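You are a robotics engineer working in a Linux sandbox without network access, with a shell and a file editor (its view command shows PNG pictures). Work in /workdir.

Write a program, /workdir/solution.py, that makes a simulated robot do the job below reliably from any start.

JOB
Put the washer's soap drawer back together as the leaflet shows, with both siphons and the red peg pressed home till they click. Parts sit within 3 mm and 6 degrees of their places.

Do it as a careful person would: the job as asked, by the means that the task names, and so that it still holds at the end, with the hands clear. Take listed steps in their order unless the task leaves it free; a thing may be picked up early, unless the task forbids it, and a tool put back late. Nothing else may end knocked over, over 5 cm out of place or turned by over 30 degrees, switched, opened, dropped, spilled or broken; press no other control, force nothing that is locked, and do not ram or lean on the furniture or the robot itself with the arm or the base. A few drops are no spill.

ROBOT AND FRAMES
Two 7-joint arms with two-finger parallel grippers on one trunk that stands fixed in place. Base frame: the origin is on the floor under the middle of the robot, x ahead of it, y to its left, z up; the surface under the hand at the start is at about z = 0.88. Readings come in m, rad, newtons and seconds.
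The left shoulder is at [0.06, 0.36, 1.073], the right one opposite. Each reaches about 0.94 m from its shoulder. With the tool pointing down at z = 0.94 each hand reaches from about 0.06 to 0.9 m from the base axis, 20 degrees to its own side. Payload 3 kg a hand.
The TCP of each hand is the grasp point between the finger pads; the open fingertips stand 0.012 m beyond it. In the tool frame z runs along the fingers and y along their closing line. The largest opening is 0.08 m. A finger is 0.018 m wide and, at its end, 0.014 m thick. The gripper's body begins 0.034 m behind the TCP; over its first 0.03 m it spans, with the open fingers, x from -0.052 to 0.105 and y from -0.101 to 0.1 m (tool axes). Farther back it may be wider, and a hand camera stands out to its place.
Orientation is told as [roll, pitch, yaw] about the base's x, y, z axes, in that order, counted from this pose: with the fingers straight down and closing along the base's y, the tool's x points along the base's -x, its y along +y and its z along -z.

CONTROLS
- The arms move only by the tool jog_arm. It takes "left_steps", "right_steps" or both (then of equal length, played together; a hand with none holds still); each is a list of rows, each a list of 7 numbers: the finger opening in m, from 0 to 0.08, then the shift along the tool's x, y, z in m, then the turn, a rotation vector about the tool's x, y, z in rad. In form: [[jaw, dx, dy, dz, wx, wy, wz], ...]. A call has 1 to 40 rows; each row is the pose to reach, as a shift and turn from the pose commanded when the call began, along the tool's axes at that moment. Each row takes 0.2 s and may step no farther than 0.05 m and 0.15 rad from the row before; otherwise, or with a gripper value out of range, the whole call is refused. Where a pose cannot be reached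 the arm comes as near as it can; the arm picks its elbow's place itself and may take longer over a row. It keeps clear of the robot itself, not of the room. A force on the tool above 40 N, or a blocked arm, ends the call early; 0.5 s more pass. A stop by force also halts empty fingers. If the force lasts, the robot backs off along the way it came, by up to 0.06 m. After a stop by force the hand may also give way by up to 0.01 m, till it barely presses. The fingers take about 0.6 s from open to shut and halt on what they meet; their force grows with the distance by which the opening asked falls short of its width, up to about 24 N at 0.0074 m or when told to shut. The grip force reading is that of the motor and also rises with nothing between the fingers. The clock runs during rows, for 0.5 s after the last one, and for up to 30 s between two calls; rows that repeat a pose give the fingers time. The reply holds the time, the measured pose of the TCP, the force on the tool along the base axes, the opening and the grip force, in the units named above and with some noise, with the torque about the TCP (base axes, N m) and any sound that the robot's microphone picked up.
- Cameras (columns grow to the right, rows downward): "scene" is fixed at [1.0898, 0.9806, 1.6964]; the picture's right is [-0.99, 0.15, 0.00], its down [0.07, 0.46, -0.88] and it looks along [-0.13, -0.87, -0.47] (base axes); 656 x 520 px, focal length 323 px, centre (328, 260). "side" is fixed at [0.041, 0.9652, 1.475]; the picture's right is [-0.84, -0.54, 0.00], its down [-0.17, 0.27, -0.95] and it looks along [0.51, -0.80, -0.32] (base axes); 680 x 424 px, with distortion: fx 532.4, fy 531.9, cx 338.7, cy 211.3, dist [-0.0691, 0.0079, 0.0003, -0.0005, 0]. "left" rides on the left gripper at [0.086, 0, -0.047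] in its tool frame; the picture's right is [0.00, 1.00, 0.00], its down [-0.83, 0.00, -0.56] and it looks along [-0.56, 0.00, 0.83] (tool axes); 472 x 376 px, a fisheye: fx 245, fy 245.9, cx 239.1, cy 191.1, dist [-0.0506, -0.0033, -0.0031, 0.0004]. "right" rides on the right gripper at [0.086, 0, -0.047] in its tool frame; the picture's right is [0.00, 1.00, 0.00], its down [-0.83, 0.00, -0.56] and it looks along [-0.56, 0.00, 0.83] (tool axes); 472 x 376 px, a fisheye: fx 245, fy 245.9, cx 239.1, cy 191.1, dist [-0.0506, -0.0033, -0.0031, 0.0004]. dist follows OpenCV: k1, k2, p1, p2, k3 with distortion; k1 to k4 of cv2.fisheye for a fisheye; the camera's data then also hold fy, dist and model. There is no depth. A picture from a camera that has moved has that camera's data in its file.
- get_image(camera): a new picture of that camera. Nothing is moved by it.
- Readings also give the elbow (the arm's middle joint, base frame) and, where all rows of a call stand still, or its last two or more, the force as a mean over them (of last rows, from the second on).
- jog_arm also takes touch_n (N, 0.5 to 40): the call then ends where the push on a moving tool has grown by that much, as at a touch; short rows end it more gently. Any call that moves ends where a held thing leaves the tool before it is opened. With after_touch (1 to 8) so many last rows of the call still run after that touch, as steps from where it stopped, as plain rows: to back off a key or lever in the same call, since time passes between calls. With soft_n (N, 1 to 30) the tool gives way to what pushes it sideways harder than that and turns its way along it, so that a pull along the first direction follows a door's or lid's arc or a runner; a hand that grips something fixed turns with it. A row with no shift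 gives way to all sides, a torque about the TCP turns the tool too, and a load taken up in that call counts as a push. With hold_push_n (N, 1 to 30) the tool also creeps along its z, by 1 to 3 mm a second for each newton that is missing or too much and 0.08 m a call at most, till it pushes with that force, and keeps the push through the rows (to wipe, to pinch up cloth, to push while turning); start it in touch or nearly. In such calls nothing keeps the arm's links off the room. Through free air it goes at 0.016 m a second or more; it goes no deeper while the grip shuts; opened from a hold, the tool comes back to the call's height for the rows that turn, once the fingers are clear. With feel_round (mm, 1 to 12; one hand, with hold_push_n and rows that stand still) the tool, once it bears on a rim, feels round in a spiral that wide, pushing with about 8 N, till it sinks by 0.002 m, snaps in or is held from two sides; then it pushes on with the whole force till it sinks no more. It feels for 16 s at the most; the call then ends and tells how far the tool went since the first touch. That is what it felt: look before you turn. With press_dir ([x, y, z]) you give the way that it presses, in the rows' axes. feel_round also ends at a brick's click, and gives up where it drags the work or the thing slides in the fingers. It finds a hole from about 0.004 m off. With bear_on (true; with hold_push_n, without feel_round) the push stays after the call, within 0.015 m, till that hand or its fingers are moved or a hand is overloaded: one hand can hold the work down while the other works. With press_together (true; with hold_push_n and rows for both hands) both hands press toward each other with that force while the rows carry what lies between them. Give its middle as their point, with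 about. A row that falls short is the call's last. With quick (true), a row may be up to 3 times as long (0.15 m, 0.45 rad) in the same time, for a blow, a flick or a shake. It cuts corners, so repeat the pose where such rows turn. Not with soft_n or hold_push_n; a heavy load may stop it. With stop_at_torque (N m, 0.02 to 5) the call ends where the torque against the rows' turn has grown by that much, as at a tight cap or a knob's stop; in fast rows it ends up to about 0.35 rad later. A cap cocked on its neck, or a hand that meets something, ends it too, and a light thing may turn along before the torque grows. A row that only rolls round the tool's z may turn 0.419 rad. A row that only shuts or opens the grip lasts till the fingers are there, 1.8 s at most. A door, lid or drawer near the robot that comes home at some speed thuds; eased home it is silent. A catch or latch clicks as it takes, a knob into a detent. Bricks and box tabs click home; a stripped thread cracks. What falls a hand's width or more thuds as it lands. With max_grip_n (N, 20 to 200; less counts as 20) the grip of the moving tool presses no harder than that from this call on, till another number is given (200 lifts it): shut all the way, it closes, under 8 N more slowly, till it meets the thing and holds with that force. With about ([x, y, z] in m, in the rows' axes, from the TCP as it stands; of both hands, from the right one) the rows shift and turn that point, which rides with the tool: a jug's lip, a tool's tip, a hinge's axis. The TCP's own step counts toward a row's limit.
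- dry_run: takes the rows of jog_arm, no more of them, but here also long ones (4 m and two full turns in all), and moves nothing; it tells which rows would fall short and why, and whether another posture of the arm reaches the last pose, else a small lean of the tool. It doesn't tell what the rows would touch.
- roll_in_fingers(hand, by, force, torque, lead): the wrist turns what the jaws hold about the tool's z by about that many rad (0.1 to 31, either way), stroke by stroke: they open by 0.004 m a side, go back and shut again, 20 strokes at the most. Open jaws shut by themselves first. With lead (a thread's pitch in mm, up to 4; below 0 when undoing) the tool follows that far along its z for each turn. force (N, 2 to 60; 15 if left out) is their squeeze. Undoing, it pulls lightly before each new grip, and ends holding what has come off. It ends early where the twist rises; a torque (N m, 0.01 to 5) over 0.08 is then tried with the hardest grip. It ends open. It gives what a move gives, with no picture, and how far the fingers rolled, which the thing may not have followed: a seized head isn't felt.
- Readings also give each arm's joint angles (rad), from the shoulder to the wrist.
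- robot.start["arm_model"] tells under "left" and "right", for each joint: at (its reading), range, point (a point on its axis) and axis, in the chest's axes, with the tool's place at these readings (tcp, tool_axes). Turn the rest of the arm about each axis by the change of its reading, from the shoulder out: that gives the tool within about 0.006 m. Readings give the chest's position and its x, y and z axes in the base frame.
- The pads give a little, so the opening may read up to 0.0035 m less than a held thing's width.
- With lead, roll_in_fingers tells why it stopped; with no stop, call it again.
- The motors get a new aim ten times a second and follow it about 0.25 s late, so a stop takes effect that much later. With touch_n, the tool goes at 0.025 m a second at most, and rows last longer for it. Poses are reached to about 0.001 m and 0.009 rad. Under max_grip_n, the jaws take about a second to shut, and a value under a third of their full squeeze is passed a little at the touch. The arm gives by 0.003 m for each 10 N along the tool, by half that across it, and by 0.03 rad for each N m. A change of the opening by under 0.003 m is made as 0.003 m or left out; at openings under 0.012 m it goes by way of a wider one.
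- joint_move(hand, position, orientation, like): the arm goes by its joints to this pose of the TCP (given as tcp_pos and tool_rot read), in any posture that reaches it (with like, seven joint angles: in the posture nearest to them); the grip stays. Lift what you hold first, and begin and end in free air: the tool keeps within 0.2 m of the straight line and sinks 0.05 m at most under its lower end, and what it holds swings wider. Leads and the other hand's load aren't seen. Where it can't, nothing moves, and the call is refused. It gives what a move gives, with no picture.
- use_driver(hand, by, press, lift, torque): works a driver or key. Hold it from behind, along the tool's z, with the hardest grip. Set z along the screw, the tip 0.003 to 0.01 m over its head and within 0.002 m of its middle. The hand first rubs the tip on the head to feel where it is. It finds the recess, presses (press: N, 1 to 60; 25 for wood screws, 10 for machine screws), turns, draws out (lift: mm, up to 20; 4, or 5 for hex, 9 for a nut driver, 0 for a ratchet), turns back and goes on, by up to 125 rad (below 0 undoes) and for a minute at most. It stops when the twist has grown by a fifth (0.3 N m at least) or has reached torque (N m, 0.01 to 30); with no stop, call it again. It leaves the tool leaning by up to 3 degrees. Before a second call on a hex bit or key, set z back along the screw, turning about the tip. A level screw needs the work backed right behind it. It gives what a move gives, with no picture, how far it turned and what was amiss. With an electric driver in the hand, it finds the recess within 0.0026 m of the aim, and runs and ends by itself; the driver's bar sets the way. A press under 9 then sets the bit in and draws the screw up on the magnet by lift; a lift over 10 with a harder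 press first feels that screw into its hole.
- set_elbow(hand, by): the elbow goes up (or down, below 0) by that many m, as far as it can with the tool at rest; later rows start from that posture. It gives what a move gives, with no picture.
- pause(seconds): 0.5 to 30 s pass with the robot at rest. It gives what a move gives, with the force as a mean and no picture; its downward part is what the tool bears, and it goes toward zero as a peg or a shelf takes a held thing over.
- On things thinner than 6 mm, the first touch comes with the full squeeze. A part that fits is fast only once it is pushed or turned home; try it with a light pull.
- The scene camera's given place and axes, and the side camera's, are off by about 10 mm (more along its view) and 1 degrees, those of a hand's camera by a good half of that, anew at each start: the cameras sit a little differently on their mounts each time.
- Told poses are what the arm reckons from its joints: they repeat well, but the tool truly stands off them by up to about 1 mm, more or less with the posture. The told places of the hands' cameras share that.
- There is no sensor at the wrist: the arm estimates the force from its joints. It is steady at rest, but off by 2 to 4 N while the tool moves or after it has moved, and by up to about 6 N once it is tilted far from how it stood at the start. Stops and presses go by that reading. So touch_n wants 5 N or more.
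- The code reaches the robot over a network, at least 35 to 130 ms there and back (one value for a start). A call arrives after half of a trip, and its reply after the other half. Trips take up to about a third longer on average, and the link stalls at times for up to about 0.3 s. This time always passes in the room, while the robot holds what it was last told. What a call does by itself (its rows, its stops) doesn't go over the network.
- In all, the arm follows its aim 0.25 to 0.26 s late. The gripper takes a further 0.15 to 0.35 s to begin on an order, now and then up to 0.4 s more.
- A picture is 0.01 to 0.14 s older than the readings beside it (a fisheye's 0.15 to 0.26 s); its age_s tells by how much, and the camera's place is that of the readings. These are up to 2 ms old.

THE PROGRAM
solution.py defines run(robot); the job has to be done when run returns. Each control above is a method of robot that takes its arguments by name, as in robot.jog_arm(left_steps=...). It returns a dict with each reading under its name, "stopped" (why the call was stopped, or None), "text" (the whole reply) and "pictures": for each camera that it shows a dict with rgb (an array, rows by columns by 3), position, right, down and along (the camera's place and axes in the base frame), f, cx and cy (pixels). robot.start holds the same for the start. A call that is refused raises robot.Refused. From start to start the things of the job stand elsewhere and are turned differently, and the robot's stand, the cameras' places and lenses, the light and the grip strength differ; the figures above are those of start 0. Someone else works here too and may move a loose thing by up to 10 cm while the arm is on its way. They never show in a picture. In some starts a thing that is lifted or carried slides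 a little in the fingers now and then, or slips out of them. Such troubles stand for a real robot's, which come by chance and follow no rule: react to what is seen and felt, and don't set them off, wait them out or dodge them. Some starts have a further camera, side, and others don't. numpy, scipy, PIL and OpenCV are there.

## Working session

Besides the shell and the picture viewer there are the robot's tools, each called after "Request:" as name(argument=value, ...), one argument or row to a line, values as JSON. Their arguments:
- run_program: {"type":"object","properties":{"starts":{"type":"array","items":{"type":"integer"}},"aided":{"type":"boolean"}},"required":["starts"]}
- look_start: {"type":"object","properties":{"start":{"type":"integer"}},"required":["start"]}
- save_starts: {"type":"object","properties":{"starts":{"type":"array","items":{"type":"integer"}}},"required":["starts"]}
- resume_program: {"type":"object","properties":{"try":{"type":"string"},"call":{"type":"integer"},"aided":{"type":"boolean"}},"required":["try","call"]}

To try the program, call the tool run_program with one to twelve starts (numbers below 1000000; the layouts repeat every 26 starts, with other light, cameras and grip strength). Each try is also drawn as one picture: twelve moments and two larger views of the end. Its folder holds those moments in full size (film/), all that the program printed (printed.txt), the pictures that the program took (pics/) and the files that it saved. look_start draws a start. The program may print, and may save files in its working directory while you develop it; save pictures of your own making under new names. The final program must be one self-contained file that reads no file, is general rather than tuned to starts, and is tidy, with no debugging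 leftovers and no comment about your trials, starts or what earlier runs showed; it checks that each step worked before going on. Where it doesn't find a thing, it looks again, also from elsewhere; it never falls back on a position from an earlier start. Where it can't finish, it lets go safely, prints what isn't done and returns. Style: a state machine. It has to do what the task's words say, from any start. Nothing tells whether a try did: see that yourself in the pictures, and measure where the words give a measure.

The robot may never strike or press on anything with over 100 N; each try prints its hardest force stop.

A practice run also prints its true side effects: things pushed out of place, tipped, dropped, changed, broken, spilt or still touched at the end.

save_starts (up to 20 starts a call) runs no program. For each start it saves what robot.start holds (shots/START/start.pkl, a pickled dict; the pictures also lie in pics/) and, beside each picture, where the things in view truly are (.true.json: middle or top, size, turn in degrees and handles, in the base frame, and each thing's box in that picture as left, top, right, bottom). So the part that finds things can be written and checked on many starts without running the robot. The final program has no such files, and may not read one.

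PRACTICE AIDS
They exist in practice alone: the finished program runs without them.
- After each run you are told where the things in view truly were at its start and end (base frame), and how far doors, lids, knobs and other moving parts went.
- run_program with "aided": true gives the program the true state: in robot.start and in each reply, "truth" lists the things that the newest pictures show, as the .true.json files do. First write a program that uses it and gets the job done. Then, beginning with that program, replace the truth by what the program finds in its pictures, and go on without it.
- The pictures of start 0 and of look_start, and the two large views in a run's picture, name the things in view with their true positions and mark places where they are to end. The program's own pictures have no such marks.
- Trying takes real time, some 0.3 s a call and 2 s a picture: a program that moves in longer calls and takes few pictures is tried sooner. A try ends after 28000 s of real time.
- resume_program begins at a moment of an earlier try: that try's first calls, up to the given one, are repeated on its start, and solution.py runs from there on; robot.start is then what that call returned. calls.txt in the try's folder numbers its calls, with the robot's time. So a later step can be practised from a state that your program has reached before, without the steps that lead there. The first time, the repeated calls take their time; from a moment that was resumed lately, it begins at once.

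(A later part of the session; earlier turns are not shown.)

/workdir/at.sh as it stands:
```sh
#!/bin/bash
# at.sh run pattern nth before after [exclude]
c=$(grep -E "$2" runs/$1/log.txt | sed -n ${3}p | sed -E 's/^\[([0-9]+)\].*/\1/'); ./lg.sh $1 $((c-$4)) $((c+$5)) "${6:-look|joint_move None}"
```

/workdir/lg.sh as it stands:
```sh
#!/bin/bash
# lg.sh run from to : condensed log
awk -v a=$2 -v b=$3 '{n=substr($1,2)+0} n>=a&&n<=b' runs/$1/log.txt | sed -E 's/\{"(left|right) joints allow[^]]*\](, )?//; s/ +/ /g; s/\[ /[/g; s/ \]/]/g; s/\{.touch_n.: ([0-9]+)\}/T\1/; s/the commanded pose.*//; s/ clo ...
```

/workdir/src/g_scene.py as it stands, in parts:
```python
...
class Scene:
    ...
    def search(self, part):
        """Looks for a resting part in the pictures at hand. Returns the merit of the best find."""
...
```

View /workdir/v/a.png

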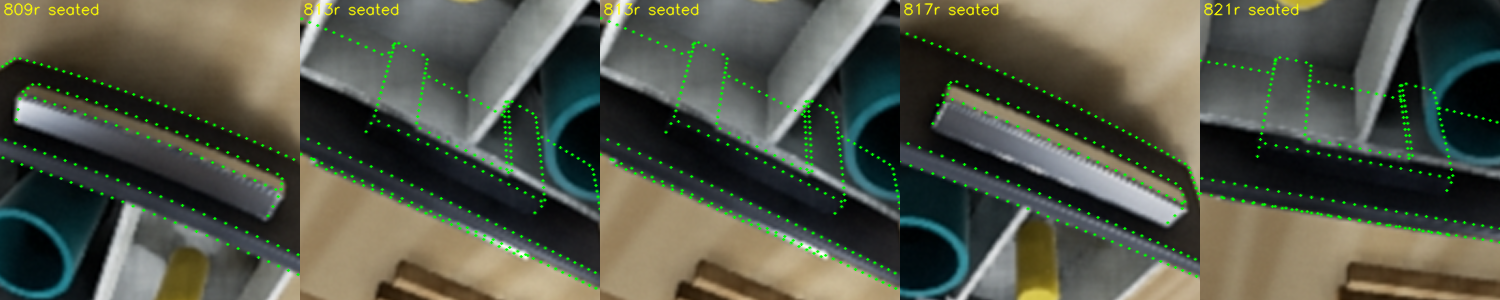

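```bash
cd /workdir && ./at.sh 018_start14 "STATE check_all" 1 0 200 "joint_move None|jog|_plans|look|STATE (recover|choose)" | cut -c1-135 | head -64
```

```text
[863] seatfit drawer front merit 1.34 [-4.8 0.4 -3.8] [0 3.9 0.3] proud -4.2
[863] seated True err [0.2 -1.1 -4.5] tilt 4/0
[863] STATE check_all
[873] seatfit first divider merit 0.95 [2.8 0.7 0.1] [2.5 -1.5 -2] proud 0.1
[873] seated False err [-0.7 -2.9 -0.4] tilt 0/0
[873] search first divider merit 1.32 bore 0 err [-305 130.6 -8.7] tilt 15/0 t2
[873] seatfit second divider merit 1.04 [-2.1 -0.2 -4.6] [0.7 -0.1 -0.2] proud -4.6
[873] seated False err [0.1 -3.2 -0.3] tilt 0/0
[873] search second divider merit 0.75 bore 0 none t2
[873] seatfit fluff sieve merit 1.30 [-2.9 2.9 1] [3.2 0.5 -1.9] proud 1.0
[873] seated True err [0.9 -0.5 0.7] tilt 3/0
[873] seatfit liquid gate merit 1.58 [-3.4 -0.5 -0.6] [0 0.4 -0.2] proud inf
[873] seated False err [-0.1 0 -0.9] tilt 0/0
[873] search liquid gate merit 1.69 bore 0 err [-0.2 0 -0.9] tilt 0/0 t1
[873] seatfit measuring beaker merit 1.65 [-2.2 -0.4 0] [0.2 -0.7 -0.1] proud 0.0
[873] seated True err [-0.6 -0.7 0.3] tilt 1/0
[873] seatfit softener cover merit 1.77 [-2.6 0.2 -0.2] [0.4 -0.7 0] proud -0.2
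[873] seated True err [-0.3 -0.1 -0.5] tilt 1/0
[873] seatfit drawer front merit 1.72 [-3.9 0.5 -1] [0.2 0.4 0.3] proud inf
[873] seated False err [0.1 0.1 -1.3] tilt 1/0
[873] search drawer front merit 1.57 bore 0 err [0.1 0.1 -0.1] tilt 1/0 t1
[873] STATE inspect first divider
[879] search first divider merit 1.03 bore 0 err [-369.8 132.6 -25.4] tilt 66/0 t3
[888] search first divider merit 1.07 bore 0 err [-364.8 199.3 -25.7] tilt 122/0 t3
[898] search first divider merit 0.95 bore 0 none t3
[898] STATE survey first divider
[933] search liquid gate merit 1.70 bore 0 err [0.2 -0.4 -0.1] tilt 0/0 t1
[933] search drawer front merit 1.40 bore 0 err [-0.5 0.5 0] tilt 1/0 t2
[933] search first divider merit 1.11 bore 0 err [-302 -103.2 -17.5] tilt 128/0 t3
[933] STATE inspect first divider
[939] search first divider merit 1.06 bore 0 err [-358.8 -79.3 -35.2] tilt 100/0 t3
[945] search first divider merit 1.06 bore 0 err [-366.1 -80.7 -30.8] tilt 102/0 t3
[945] STATE pick first divider
[953] confirm False [0 0 0] [0 0 0] bore 0 err [-366.1 -80.7 -30.8] tilt 102/0
[953] SETBACK it does not lie as it seemed to
[953] STATE inspect first divider
[961] search first divider merit 1.08 bore 0 err [-366 -83.9 -29.9] tilt 104/0 t2
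[961] STATE pick first divider
[967] confirm False [0 0 0] [0 0 0] bore 0 err [-366 -83.9 -29.9] tilt 104/0
[967] SETBACK it does not lie as it seemed to
[967] STATE inspect first divider
[975] search first divider merit 0.53 bore 0 none t1
[975] STATE survey first divider
[1012] search liquid gate merit 1.72 bore 0 err [0.2 -0.2 -0.4] tilt 0/0 t1
[1012] search drawer front merit 1.44 bore 0 err [-0.2 1 0.4] tilt 2/0 t2
[1012] search first divider merit 1.25 bore 0 err [-0.2 0.2 -0.6] tilt 0/0 t3
[1012] STATE inspect first divider
[1019] search first divider merit 1.33 bore 0 err [-0.3 0.3 -0.6] tilt 0/0 t1
[1019] STATE verify first divider
[1025] seatfit first divider merit 1.39 [-0.2 0.5 -0.2] [0 -0.2 0] proud -0.2
[1025] seated True err [-0.1 0.4 -0.6] tilt 0/0
[1025] STATE inspect liquid gate
[1031] search liquid gate merit 1.65 bore 0 err [-0.5 0 -0.3] tilt 0/0 t1
[1031] STATE verify liquid gate
[1038] seatfit liquid gate merit 1.70 [-0.1 -1.1 -0.1] [-0.5 -0.1 0.1] proud -0.1
[1038] seated True err [-0.5 0 -0.4] tilt 0/0
[1038] STATE inspect drawer front
[1044] search drawer front merit 1.29 bore 0 err [-0.5 1 -0.2] tilt 2/0 t5
[1044] STATE verify drawer front
[1052] seatfit drawer front merit 1.50 [-2.5 0.3 -0.7] [0.1 1.6 0.1] proud -0.8
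[1052] seated True err [-0.3 0.9 -1.1] tilt 2/0
[1052] STATE check_all
[1062] seatfit first divider merit 1.13 [0 -0.3 0.1] [-0.3 0 -0] proud 0.1
[1062] seated True err [-1 0 -0.3] tilt 0/0
```

```bash
cd /workdir && grep -hE "seatfit" runs/018_*/log.txt | python -c "
import sys,re,collections,numpy as np
np.set_printoptions(precision=2,suppress=True)
D=collections.defaultdict(list)
for l in sys.stdin:
    m=re.search(r'seatfit (.*) merit ([\d.]+) \[(.*?)\] \[(.*?)\] proud (\S+)',l); D[m[1]].append([float(m[2]),*map(float,m[3].split()),float(m[5])])
for k,v in D.items():
    v=np.array(v); print(k,len(v),'merit',np.percentile(v[:,0],[0,10,50]),'x',np.percentile(v[:,1],[0,10,50,90,100]),'y',np.percentile(v[:,2],[0,50,100]),'z',np.percentile(v[:,3],[0,50,100]),'inf',np.isinf(v[:,4]).sum())
"; grep -hE "  search " runs/018_*/log.txt | python -c "
import sys,re,collections,numpy as np
np.set_printoptions(precision=2,suppress=True)
D=collections.defaultdict(list)
for l in sys.stdin:
    m=re.search(r'search (.*) merit ([\d.]+) bore \S+ (err \[(.*?)\]|none)',l)
    if m: D[m[1]].append([float(m[2]),np.linalg.norm(list(map(float,m[4].split()))) if m[4] else -1])
for k,v in D.items():
    v=np.array(v); g=(v[:,1]>=0)&(v[:,1]<6); print(k,len(v),'true',np.percentile(v[g,0],[0,10,50]),'false',v[v[:,1]>=6,0],'none',v[v[:,1]<0,0])
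"
```

```text
first divider 19 merit [0.95 1.14 1.33] x [-0.5  -0.32  0.1   0.54  2.8 ] y [-1.2  0.3  1.5] z [-0.6 -0.1  3.5] inf 0
second divider 18 merit [1.01 1.15 1.29] x [-2.1  -0.99  0.3   0.56  1.  ] y [-3.6 -0.2  1.3] z [-4.6 -0.3  0.4] inf 0
fluff sieve 20 merit [1.3  1.38 1.46] x [-6.   -2.72 -0.2   0.21  0.4 ] y [-3.1 -0.6  2.9] z [-1.6 -0.3  1. ] inf 2
liquid gate 22 merit [1.58 1.63 1.71] x [-3.4  -1.14  0.    0.3   0.7 ] y [-2.9 -0.7  3. ] z [-0.9 -0.2  1.3] inf 2
measuring beaker 20 merit [1.36 1.52 1.62] x [-2.7  -1.03  0.6   1.62  2.4 ] y [-2.1  0.   1. ] z [-0.2  0.1  0.5] inf 0
softener cover 22 merit [1.52 1.62 1.73] x [-3.   -0.49  0.45  1.47  8.2 ] y [-1.    0.05  1.2 ] z [-1.1  -0.15  1.1 ] inf 2
drawer front 35 merit [1.34 1.41 1.56] x [-6.3  -5.26 -3.1   0.16  1.6 ] y [-0.7  0.4  2. ] z [-4.7 -1.1  0.7] inf 15
softener siphon 1 merit [1.8 1.8 1.8] x [-0.2 -0.2 -0.2 -0.2 -0.2] y [-0.2 -0.2 -0.2] z [2.1 2.1 2.1] inf 0
softener siphon 48 true [1.15 1.33 1.58] false [] none [0.92 0.4  0.8  0.33 0.85 0.46 0.25 0.31]
bleach siphon 35 true [1.27 1.51 1.69] false [] none []
fluff sieve 31 true [1.15 1.31 1.43] false [] none []
liquid gate 38 true [1.29 1.44 1.58] false [1.16 1.32 1.31 1.11] none [0.96]
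measuring beaker 32 true [1.2  1.43 1.54] false [] none []
softener cover 31 true [1.13 1.62 1.71] false [] none []
release peg 30 true [1.47 1.52 1.58] false [] none []
drawer front 47 true [1.01 1.2  1.49] false [1.13] none [0.51 0.58]
first divider 42 true [1.25 1.33 1.52] false [1.24 1.15 1.02 1.12 1.32 1.03 1.07 1.11 1.06 1.06 1.08] none [0.74 0.51 0.95 0.53]
second divider 31 true [1.26 1.35 1.53] false [] none [0.75 0.67 0.54]
```

```bash
cd /workdir && wc -l src/*.py && cat build.py && cat ed.py && cat src/a_geom.py src/b_model.py
```

```text
   247 src/a_geom.py
   220 src/b_model.py
   187 src/c_view.py
   307 src/d_find.py
   169 src/e_arm.py
   137 src/f_rig.py
   258 src/g_scene.py
   264 src/h_plan.py
    77 src/i_move.py
   389 src/j_job.py
  2255 total
"""python build.py [final | hook file]"""
import glob,sys,re
src=''.join(open(f).read() for f in sorted(glob.glob('/workdir/src/*.py')))
if sys.argv[1:]!=['final']:
    job=src[src.index('class Job:'):]
    states=sorted(set(re.findall(r'self\.(\w+)\b(?!\()',job))&set(re.findall(r'def (\w+)\(self\):',job)))+['finish']
    hook=open(sys.argv[1]).read() if sys.argv[1:] else 'def HOOK(job): job.run()\n'
    src+=f'\nSTATES={states}\n'+open('/workdir/dev/tail.py').read()+hook
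open('/workdir/solution.py','w').write(src); compile(src,'s','exec'); print(len(src.splitlines()),'lines')
def edit(p,*pairs):
    p='/workdir/'+p; s=open(p).read()
    for a,b in zip(pairs[::2],pairs[1::2]):
        if isinstance(a,tuple):
            i=s.index(a[0]); j=s.index(a[1],i+1) if a[1] else len(s); s=s[:i]+b+s[j:]
        else:
            assert s.count(a)==1,(s.count(a),a); s=s.replace(a,b)
    open(p,'w').write(s)
import functools
import itertools
import math
from collections import namedtuple

import cv2
import numpy as np
from scipy.optimize import least_squares
from scipy.spatial import cKDTree
from scipy.spatial.transform import Rotation

# ---------------------------------------------------------------------------
# Poses (4 x 4 matrices; most helpers also take stacks of them)
# ---------------------------------------------------------------------------

MM = 0.001
DEG = math.pi / 180
EX, EY, EZ = np.eye(3)
HANDS = ("left", "right")
OTHER = {"left": "right", "right": "left"}
TOOL_DOWN = np.diag([-1.0, 1.0, -1.0])


def pose(position=(0, 0, 0), axes=np.eye(3)):
    position, axes = np.asarray(position, float), np.asarray(axes, float)
    out = np.zeros(np.broadcast_shapes(position.shape[:-1], axes.shape[:-2]) + (4, 4))
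    out[..., :3, :3], out[..., :3, 3], out[..., 3, 3] = axes, position, 1
    return out


def turn(vector):
    vector = np.asarray(vector, float)
    return Rotation.from_rotvec(vector.reshape(-1, 3)).as_matrix().reshape(vector.shape + (3,))


def turn_vector(axes):
    return Rotation.from_matrix(axes.reshape(-1, 3, 3)).as_rotvec().reshape(axes.shape[:-1])


def inverse(t):
    back = np.swapaxes(t[..., :3, :3], -1, -2)
    return pose(-(back @ t[..., :3, 3:])[..., 0], back)


def apply(t, points):
    return points @ np.swapaxes(t[..., :3, :3], -1, -2) + t[..., None, :3, 3]


def spot(t, point):
    return t[..., :3, :3] @ np.asarray(point, float) + t[..., :3, 3]


def nudge(six):
    six = np.asarray(six, float)
    return pose(six[..., :3], turn(six[..., 3:]))


def difference(a, b):
    """The shift and turn that lead from pose a to pose b, in the axes of a."""
    between = inverse(a) @ b
    return np.concatenate([between[..., :3, 3], turn_vector(between[..., :3, :3])], -1)


def shifted(t, by):
    return pose(t[..., :3, 3] + by, t[..., :3, :3])


def raised(t, by):
    return shifted(t, by * EZ)


def backed(tool, by):
    return tool @ pose((0, 0, -by))


def unit(v):
    return v / (np.linalg.norm(v, axis=-1, keepdims=True) + 1e-12)


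def axes_from(z, x):
    z = unit(np.asarray(z, float))
    x = unit(x - z * np.sum(x * z, -1, keepdims=True))
    return np.stack([x, np.cross(z, x), np.broadcast_to(z, x.shape)], -1)


def size(v):
    return np.linalg.norm(v, axis=-1)


def spins(count):
    return pose(axes=turn(np.arange(count)[:, None] * 2 * math.pi / count * EZ))


ABOUT_TURN = spins(2)[1]


# ---------------------------------------------------------------------------
# Solids made of boxes: distances and rays
# ---------------------------------------------------------------------------

class Boxes:
    """Oriented boxes. frames may carry leading axes: one set of boxes for each of several poses."""

    def __init__(self, frames, halves):
        self.frames, self.halves = frames, halves

    @staticmethod
    def spanning(spans):
        """From rows of x0, x1, y0, y1, z0, z1 in mm."""
        spans = np.array(spans, float).reshape(-1, 3, 2) * MM
        return Boxes(pose(spans.mean(2)), np.abs(spans[..., 1] - spans[..., 0]) / 2)

    @staticmethod
    def around(x, y, z0, z1, radius, count=4):
        """An upright cylinder (mm) as a star of boxes."""
        axes = turn(np.arange(count)[:, None] * math.pi / count * EZ)
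        half = np.array([radius, radius * math.tan(math.pi / 2 / count), (z1 - z0) / 2]) * MM
        return Boxes(pose(np.array([x, y, (z0 + z1) / 2]) * MM, axes), np.tile(half, (count, 1)))

    @staticmethod
    def join(sets):
        sets = [s for s in sets if s is not None] or [Boxes.spanning([])]
        lead = np.broadcast_shapes(*[s.frames.shape[:-3] for s in sets])
        return Boxes(np.concatenate([np.broadcast_to(s.frames, lead + s.frames.shape[-3:]) for s in sets], -3),
                     np.concatenate([s.halves for s in sets]))

    def at(self, t):
        return Boxes(t[..., None, :, :] @ self.frames, self.halves)

    def grown(self, by):
        return Boxes(self.frames, np.maximum(self.halves + by, 0.1 * MM))

    def corners(self):
        signs = np.array(list(itertools.product((-1, 1), repeat=3)))
        points = apply(self.frames, signs * self.halves[:, None])
        return points.reshape(points.shape[:-3] + (-1, 3))

    def distance(self, points):
        """Signed distance of points (..., 3) from each box: (..., boxes)."""
        back = inverse(self.frames)
        local = (points @ back[:, :3, :3].reshape(-1, 3).T).reshape(points.shape[:-1] + self.halves.shape) + back[:, :3, 3]
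        over = np.abs(local) - self.halves
        return size(np.maximum(over, 0)) + np.minimum(over.max(-1), 0)

    def gap(self, fixed, enough=0.03):
        """The least gap to the fixed boxes for each pose, by separating axes; below 0 where they overlap."""
        lead = self.frames.shape[:-3]
        frames = self.frames.reshape((-1,) + self.frames.shape[-3:])
        out = np.full(len(frames), float(enough))
        if not len(fixed.halves) or not frames.size:
            return out.reshape(lead)
        for start in range(0, len(frames), 400):
            some = frames[start:start + 400]
            n, i, j = np.nonzero(fixed.distance(some[..., :3, 3]) - size(self.halves)[:, None] < enough)
            between = inverse(some)[n, i] @ fixed.frames[j]
            r, t, a, b = between[:, :3, :3], between[:, :3, 3], self.halves[i], fixed.halves[j]
            q = np.abs(r)
            best = np.maximum((np.abs(t) - a - np.einsum("nij,nj->ni", q, b)).max(1),
                              (np.abs(np.einsum("nij,ni->nj", r, t)) - b - np.einsum("nij,ni->nj", q, a)).max(1))
            near = best < enough
            n, r, q, t, a, b, best = n[near], r[near], q[near], t[near], a[near], b[near], best[near]
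            u, v = [1, 2, 0], [2, 0, 1]
            apart = (np.abs(t[:, v, None] * r[:, u] - t[:, u, None] * r[:, v])
                     - a[:, u, None] * q[:, v] - a[:, v, None] * q[:, u]
                     - b[:, None, u] * q[:, :, v] - b[:, None, v] * q[:, :, u])
            sine = np.sqrt(np.maximum(1 - r * r, 1e-12))
            best = np.maximum(best, np.where(sine > 0.02, apart / sine, -1).reshape(-1, 9).max(1, initial=-1))
            np.minimum.at(out, start + n, best)
        return out.reshape(lead)

    def depth(self, origins, rays):
        """How far each ray (n, 3) runs before it is in a box, for each pose; inf where it meets none."""
        back = inverse(self.frames).astype(np.float32)
        origins = np.broadcast_to(origins, rays.shape).T.astype(np.float32)
        rays = rays.T.astype(np.float32)
        out = np.full(self.frames.shape[:-3] + (rays.shape[1],), np.inf, np.float32)
        for k, half in enumerate(self.halves.astype(np.float32)):
            axes = back[..., k, :3, :3]
            steps = 1 / (axes @ rays + np.float32(1e-9))
            middle = -(axes @ origins + back[..., k, :3, 3:]) * steps
            reach = np.abs(steps) * half[:, None]
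            enter, leave = np.maximum((middle - reach).max(-2), 0), (middle + reach).min(-2)
            np.minimum(out, np.where(enter < leave, enter, np.inf), out=out)
        return out


class Shape:
    """A rigid thing of boxes and turned bodies (mm), with points along its edges for the cameras.

    A turned body is (x, y, profile), the profile being (z, radius) pairs from the bottom up and, for a
    hollow, down again inside. Each edge point has a direction and the normals of its two faces.
    """

    FACETS = 36

    def __init__(self, boxes=(), turned=(), step=2.5):
        flat = Boxes.spanning(boxes)
        outer, inner, edges = [flat], [flat.grown(-0.15 * MM)], [self._box_edges(flat, step * MM)]
        for x, y, profile in turned:
            edges.append(self._turned_edges(x, y, np.array(profile, float), step))
            for (z0, r0), (z1, r1) in zip(profile, profile[1:]):
                if z1 - z0 > 3:
                    outer.append(Boxes.around(x, y, z0, z1, max(r0, r1)))
                    inner.append(Boxes.around(x, y, z0 + 0.2, z1 - 0.2, 0.9 * min(r0, r1)))
                elif z1 > z0:
                    outer.append(Boxes.around(x, y, z0, z1, (r0 + r1) / 2))
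        self.solid, self.core = Boxes.join(outer), Boxes.join(inner)
        self.points, self.along, self.face_a, self.face_b = np.concatenate(edges, 1)
        self.sharp = np.sum(self.face_a * self.face_b, 1) < 0.3
        self.middle = np.average(self.solid.frames[:, :3, 3], 0, self.solid.halves.prod(1))
        self.radius = size(self.points - self.middle).max()
        filling = np.random.default_rng(0).uniform(self.points.min(0), self.points.max(0), (3000, 3))
        self.filling = filling[self.core.distance(filling).min(1) < 0][:150]

    @staticmethod
    def _box_edges(flat, step):
        rows = [np.zeros((4, 0, 3))]
        for frame, half in zip(flat.frames, flat.halves):
            for k, sa, sb in itertools.product(range(3), (-1, 1), (-1, 1)):
                t, a, b = np.eye(3)[k], sa * np.eye(3)[k - 1], sb * np.eye(3)[k - 2]
                count = max(1, int(2 * half[k] / step + 0.37))
                points = frame[:3, 3] + (a + b) * half + np.outer((np.arange(count) + 0.5) / count * 2 - 1, t * half)
                beside = points[:, None] + 0.4 * MM * np.array([a - b, b - a, a + b])
                points = points[flat.distance(beside).min((1, 2)) > 0]
                rows.append(np.stack(np.broadcast_arrays(points, t, a, b)))
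        return np.concatenate(rows, 1)

    def _turned_edges(self, x, y, profile, step):
        angles = np.arange(self.FACETS) * 2 * math.pi / self.FACETS
        out, before, after = [np.stack([np.cos(angles + d), np.sin(angles + d), 0 * angles], 1)
                              for d in (0, -math.pi / self.FACETS, math.pi / self.FACETS)]
        profile = np.vstack([[profile[0, 0], 0], profile, [profile[-1, 0], 0]])
        ways = unit(np.diff(profile, axis=0))
        rows = []
        for k in range(1, len(profile) - 1):
            (z, r), (a, b) = profile[k], ways[k - 1:k + 1]
            if a[1] * b[0] - a[0] * b[1] > 0:
                rows.append(np.stack([(np.array([x, y, z]) + r * out) * MM, np.cross(EZ, out),
                                      a[0] * out - a[1] * EZ, b[0] * out - b[1] * EZ]))
            if b[0] > 0.5:
                count = max(1, int(size(profile[k + 1] - profile[k]) / step + 0.37))
                for share in (np.arange(count) + 0.5) / count:
                    z, r = profile[k] + share * (profile[k + 1] - profile[k])
                    rows.append(np.stack([(np.array([x, y, z]) + r * out) * MM, b[0] * EZ + b[1] * out,
                                          b[0] * before - b[1] * EZ, b[0] * after - b[1] * EZ]))
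        return np.concatenate(rows, 1)



# ---------------------------------------------------------------------------
# The hand, the bench and the drawer (all sizes in mm)
# ---------------------------------------------------------------------------

TABLE_TOP, BOARD_TOP = 0.880, 0.889
WIDE_OPEN = 0.08
CAMERA = pose([0.086, 0, -0.047], axes_from([-0.562, 0, 0.827], EY))


def both_sides(spans):
    return [span for x0, x1, y0, y1, z0, z1 in spans for span in ((x0, x1, y0, y1, z0, z1), (x0, x1, -y1, -y0, z0, z1))]


def both_ends(spans):
    return [span for x0, x1, *rest in spans for span in ((x0, x1, *rest), (-x1, -x0, *rest))]


PALM = Boxes.spanning([(-19, 19, -102, 102, -48, -34), (-26, 26, -104, 104, -72, -48), (-32, 32, -104, 104, -104, -72),
                       (-53, -20, -17, 17, -80, -44), (-46, 46, -46, 46, -156, -100), (-30, 30, -92, 92, -142, -100)])
LENS = Boxes.spanning([(68, 112, -15, 15, -83, -44), (25, 80, -6, 6, -96, -60)])


def fingers(opening):
    half = opening / 2 / MM
    return Boxes.spanning(both_sides([(-9, 9, half, half + 14.5, 2, 12), (-9.5, 9.5, half, half + 18, -10, 2),
                                      (-11, 11, half + 5, half + 26, -35, -10)]))


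def hand_boxes(opening):
    return Boxes.join([fingers(opening), PALM, LENS])


# The drawer's frame: origin under the middle of its box, x toward the rail for the front, z up.
RIM = 46
BODY = Shape(
    boxes=[(-113, 113, -63, 63, 0, 4), (-110, 110, -1.55, 1.55, 4, 45.9), (-136.8, -113, -13, 13, 16, 30),
           (113, 117.5, -18, 18, 0, 45.9), (117.5, 121.4, -25.9, 25.9, 0, 45.9)]
    + both_sides([(-113, 113, 59.9, 63, 4, 45.9)]) + both_ends([(109.9, 113, -59.9, 59.9, 4, 45.9)]),
    turned=[(-75, -31, [(4, 3.6), (29.1, 3.6)]), (60, -31, [(4, 3.6), (29.1, 3.6)])], step=4)

# What is fixed on the bench, in the frame of the drawer as it stands in its corner blocks.
RACKS = [(-200, -50), (-260, -50), (-200, 30), (-260, 30)]
BOARD = (-300, 300, -110, 160, -30, 0)
FITTINGS = Boxes.spanning(
    [(x + a, x + b, y - 20, y + 20, 0, 14) for x, y in RACKS for a, b in ((-10.8, -2.7), (2.7, 10.8))]
    + [(230.5, 238.8, 30, 130, 0, 14), (255.2, 263.5, 30, 130, 0, 14)]
    + both_ends(both_sides([(113.5, 120, 43, 61, 0, 10), (88, 112, 63.5, 70, 0, 10)])))
FURNITURE = Boxes.join([
    Boxes.around(580, -60, -10, 35, 170, 6), Boxes.around(580, -60, 35, 240, 150, 6),
    Boxes.spanning([(398, 440, -100, -20, -10, 240), (298, 400, -75, -45, 204, 238), (-680, -388, -123, 175, -10, 18),
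                    (-600, -427, -200, 250, -10, 15), (-585, -455, -200, 250, -10, 285), (-545, -495, 250, 340, 100, 260),
                    (250, 350, 165, 325, -10, 40), (380, 500, 215, 335, -10, 35)])])
TABLE = Boxes.spanning([(-700, 700, -450, 330, -100, -9)])
BENCH = Boxes.join([TABLE, Boxes.spanning([BOARD, (-900, 900, -700, 700, -100, -9.5)])])
WORKPLACE = Boxes.spanning([(-470, 450, -380, 250, -9, 75)])

# The leaflet's frame: origin under its middle, x along its foot, y toward its back.
LEAFLET_GUESS = pose([0.01, 0.275, TABLE_TOP - BOARD_TOP])
LEAFLET_FACE = pose([0, -0.0725, 0], turn(-14 * DEG * EX))
LEAFLET_SHEET = Shape(boxes=[(-210, 210, 0, 1, 0, 296)], step=8)
LEAFLET = Boxes.join([Boxes.spanning([(-212, 212, -1, 30, 0, 297)]).at(LEAFLET_FACE),
                      Boxes.spanning([(-212, 212, -20, 75, 0, 200), (-212, 212, -45, 0, 0, 100)])])


# ---------------------------------------------------------------------------
# The loose parts: shapes, ways to hold them, and their places in the drawer
# ---------------------------------------------------------------------------

UNSURE = 5.0


class Grasps:
    """Tool poses in a part's frame, each with the width between the pads and a cost (from UNSURE on: no firm hold)."""

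    def __init__(self, tools, widths, costs):
        self.tools, self.widths, self.costs = tools, widths, costs

    def __getitem__(self, index):
        return Grasps(self.tools[index], self.widths[index], self.costs[index])

    def askew(self):
        """The same grasps a little aslant: the part rights itself between the closing pads, in no certain way."""
        slants = pose(axes=turn(np.array([(x, 0, z) for x in (-1, 0, 1) for z in (-1, 0, 1) if x or z]) * 8 * DEG))
        firm = self[self.costs < UNSURE]
        return Grasps((firm.tools[:, None] @ slants).reshape(-1, 4, 4), np.repeat(firm.widths + 3 * MM, len(slants)),
                      np.repeat(firm.costs + UNSURE, len(slants)))

    def openings(self, spare):
        return np.clip(np.asarray(self.widths) + 2 * spare, 12.5 * MM, WIDE_OPEN)

    def hands(self, spare):
        """The hand's boxes in the tool's frame, the fingers standing `spare` off the part."""
        boxes = hand_boxes(0)
        frames = np.tile(boxes.frames, np.shape(self.widths) + (1, 1, 1))
        count = len(fingers(0).halves)
        frames[..., :count, 1, 3] += np.sign(frames[..., :count, 1, 3]) * self.openings(spare)[..., None] / 2
        return Boxes(frames, boxes.halves)


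def pinches(closing, width, patch, anchors, cost=0.0, step=15):
    """Grasps that close along one axis of a part on a patch (x0 .. z1), from all round that axis.

    The fingertips reach past each anchor point. Grasps that cover little of the patch cost more.
    """
    low, high = np.array(patch, float).reshape(3, 2).T
    points = np.random.default_rng(0).uniform(low, high, (600, 3)) * MM
    area = np.prod(np.sort(high - low)[1:])
    y = np.eye(3)[closing]
    rows = []
    for angle, way, anchor, past in itertools.product(range(0, 360, step), (1, -1), anchors, (3, 6, 10)):
        z = turn(y * angle * DEG) @ np.eye(3)[closing - 1]
        tool = pose((np.array(anchor) + z * (past - 12)) * MM, axes_from(z, way * np.cross(y, z)))
        local = apply(inverse(tool), points) / MM
        covered = local[(np.abs(local[:, 0]) < 8.5) & (np.abs(local[:, 2] - 1) < 10.5)]
        if len(covered) / len(points) * area > 30:
            reach = size(covered[:, [0, 2]].std(0))
            rows.append((tool, width * MM, cost + 0.25 * max(0, 6 - reach) + 0.15 * (past < 8) + 0.3 * (past < 5)))
    return rows


def skewed(middle, length, radius):
    """Grasps aslant a lying cylinder. They hold it in no certain way, but do to fetch it out of a corner."""
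    rows = []
    for angle, tilt, way, past in itertools.product((15, 30, 45, 60, 75, 105, 120, 135, 150, 165), range(-30, 31, 15), (1, -1), (3, 6)):
        y = turn(EX * angle * DEG) @ EZ
        z = turn(y * tilt * DEG) @ EX
        width = length * abs(y[2]) + 2 * radius * abs(y[1])
        rows.append((pose((middle * EZ + z * (past - 12)) * MM, axes_from(z, way * np.cross(y, z))), width * MM, UNSURE + 0.5 * (past < 5)))
    return rows


class Kind:
    """A kind of part. It looks the same after `turns` even turns about its z; racks are where it can stand."""

    def __init__(self, colour, shape, turns, rows, racks=(), shiny=(), bored=False):
        self.colour, self.shape, self.spins, self.round, self.bored = colour, shape, spins(turns), turns > 2, bored
        self.racks, self.shiny = [pose((x * MM, y * MM, 0)) for x, y in racks], Boxes.spanning(shiny)
        grasps = Grasps(*map(np.array, zip(*rows)))
        grasps.costs += 12 * size(grasps.tools[:, :3, 3] - shape.middle)
        for back in (0, 10 * MM, 20 * MM, 35 * MM):
            grasps = grasps[grasps.hands(2.5 * MM).at(backed(grasps.tools, back)).gap(shape.solid, 0.005) > 0.6 * MM]
        keys = np.round((self.spins[:, None] @ grasps.tools)[..., :3, :].reshape(turns, -1, 12), 4) + 0.0
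        firsts = {min(map(bytes, keys[:, k])): k for k in reversed(range(keys.shape[1]))}
        self.grasps = grasps[sorted(firsts.values())]


def siphon(colour):
    return Kind(colour, Shape(turned=[(0, 0, [(0, 9.3), (37.2, 9.3), (39, 7.6)])]), 24,
                pinches(1, 19, (-2, 2, 0, 0, 0, 37), [(0, 0, z) for z in (7, 13, 19, 26, 33)])
                + pinches(2, 39, (-7, 7, -7, 7, 19.5, 19.5), [(0, 0, 19.5)], 1.0, step=360)
                + pinches(2, 39, (-8, 8, -8, 8, 19.5, 19.5), [(-8, 0, 19.5), (8, 0, 19.5)], UNSURE, step=360)
                + skewed(19.5, 39, 9.5), bored=True)


def plate(colour):
    return Kind(colour, Shape(boxes=[(-1.9, 1.9, -28.45, 28.45, 0, 42), (-1.9, 1.9, -13.6, 13.6, 42, 59.7)]), 2,
                pinches(0, 4, (0, 0, -13, 13, 40, 60), [(0, 0, 53)])
                + pinches(0, 4, (0, 0, -13, 13, 15, 60), [(0, 0, 45), (0, 0, 37)])
                + pinches(0, 4, (0, 0, -28, 28, 0, 42), [(0, 20, 32), (0, 20, 10), (0, 0, 8)], 0.5, step=30)
                + pinches(1, 57, (-2, 2, 0, 0, 0, 42), [(0, 0, 12), (0, 0, 30), (5, 0, 12), (5, 0, 30)], 0.8)
                + pinches(2, 60, (-2, 2, -13, 13, 30, 30), [(0, 0, 30), (5, 0, 30)], 1.2), racks=RACKS)


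BEAKER = Kind("teal", Shape(turned=[(0, 0, [(0, 16.8), (28, 18.9), (55, 20.9), (55, 17.8), (30, 16)])]), 24,
              [row for z in (12, 28, 49) for row in pinches(1, 34.8 + z * 0.145, (-3, 3, 0, 0, 0, 55), [(0, 0, z)])])
COVER = Kind("pink", Shape(boxes=[(-30, 30, -31.4, 31.4, 8, 11), (-15.5, 15.5, -2.6, 2.6, 11, 26)]
                           + both_sides([(-26.5, 26.5, 25.6, 28.6, 0, 8)])), 2,
             pinches(1, 6, (-15, 15, 0, 0, 11, 26), [(0, 0, 23), (9, 0, 23)])
             + pinches(0, 60, (0, 0, -31, 31, 8, 11), [(0, 0, 9.5), (0, 18, 9.5)], 1.0)
             + pinches(1, 63, (-30, 30, 0, 0, 8, 11), [(0, 0, 9.5), (18, 0, 9.5)], 1.0)
             + pinches(2, 3, (16, 30, -24, 24, 9.5, 9.5), [(25, 0, 9.5)], 0.8, step=30))
PEG = Kind("red", Shape(turned=[(0, 0, [(0, 2.3), (2.5, 3.5), (12, 3.5), (12, 8.9), (31.7, 8.9), (35, 7.3)])]), 24,
           pinches(1, 18, (-2, 2, 0, 0, 12, 32), [(0, 0, 18), (0, 0, 23), (0, 0, 28)])
           + pinches(1, 7, (-2, 2, 0, 0, 0, 12), [(0, 0, 0.5), (0, 0, 2), (0, 0, 4.5)], 0.3) + skewed(21, 35, 9))
FRONT = Kind("black", Shape(boxes=[(0, 7, -72, 72, 0, 64), (7, 19, -44, 44, 43, 53.5), (-8, 0, -33, 33, 46, 52)]
                            + both_sides([(-8, 0, 27, 33, 0, 46), (-8, -5, 18.8, 27, 0, 46)]), step=3.5), 1,
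             pinches(0, 7, (3.5, 3.5, -72, 72, 53, 64), [(3.5, y, 61) for y in (-25, 0, 25)])
             + pinches(0, 7, (3.5, 3.5, -72, 72, 0, 64), [(3.5, y, z) for y in (-60, 60) for z in (12, 32, 54)], 1.0, step=30)
             + pinches(2, 64, (0, 7, -72, 72, 32, 32), [(3.5, y, 32) for y in (-20, 0, 20)], 0.3)
             + pinches(2, 64, (0, 7, -72, 72, 32, 32), [(3.5, y, 32) for y in (-55, -38, 38, 55)], 0.8)
             + pinches(1, 66, (-8, 0, 0, 0, 0, 52), [(-7, 0, 18), (-7, 0, 36)], 0.3)
             + pinches(2, 10.5, (7, 19, -44, 44, 48.2, 48.2), [(16, y, 48.2) for y in (-32, 0, 32)], 0.5),
             racks=[(247.5, 80)], shiny=[(7, 19, -44, 44, 43, 53.5)])


class Part:
    """A part of the job: its seat in the drawer, and what is known of it.

    Above the seat (all in mm), it meets its guide at `entry`, is sure to be in it below `inside`,
    and is let go at `release`.
    """

    def __init__(self, name, kind, seat, entry, inside, release=0, clicks=False):
        self.name, self.kind, self.shape, self.clicks = name, kind, kind.shape, clicks
        self.seat, self.entry, self.inside, self.release = pose(np.array(seat) * MM), entry * MM, inside * MM, release * MM
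        self.hover = max((RIM + 7) * MM - self.seat[2, 3], self.entry + 7 * MM)
        self.pose, self.bore = None, 0.0
        self.holder, self.grasp, self.known_hold = None, None, None
        self.clicked, self.done = False, False
        self.presses, self.misfits, self.setbacks = 0, 0, 0

    def relabel(self, by):
        """Notes the same hold anew, for the part's frame turned into one in which it looks alike."""
        self.grasp.tools, self.known_hold = by @ self.grasp.tools, by @ self.known_hold


def leaflet_steps():
    divider = plate("grey")
    return [Part("softener siphon", siphon("purple"), (-75, -31, 4.5), 25, 14, 9, clicks=True),
            Part("bleach siphon", siphon("yellow"), (60, -31, 4.5), 25, 14, 9, clicks=True),
            Part("first divider", divider, (0, -31, 4), 42, 13),
            Part("second divider", divider, (40, 31, 4), 42, 13),
            Part("fluff sieve", plate("green"), (-80, 31, 4), 42, 13),
            Part("liquid gate", plate("blue"), (-20, 31, 4), 42, 13),
            Part("measuring beaker", BEAKER, (78, 31, 4), 7, 1.8),
            Part("softener cover", COVER, (-78, -31, 38), 8, 2.4),
            Part("release peg", PEG, (-125, 0, 18.5), 11.5, 9, 5.5, clicks=True),
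            Part("drawer front", FRONT, (122, 0, 0), 46, 14)]
```

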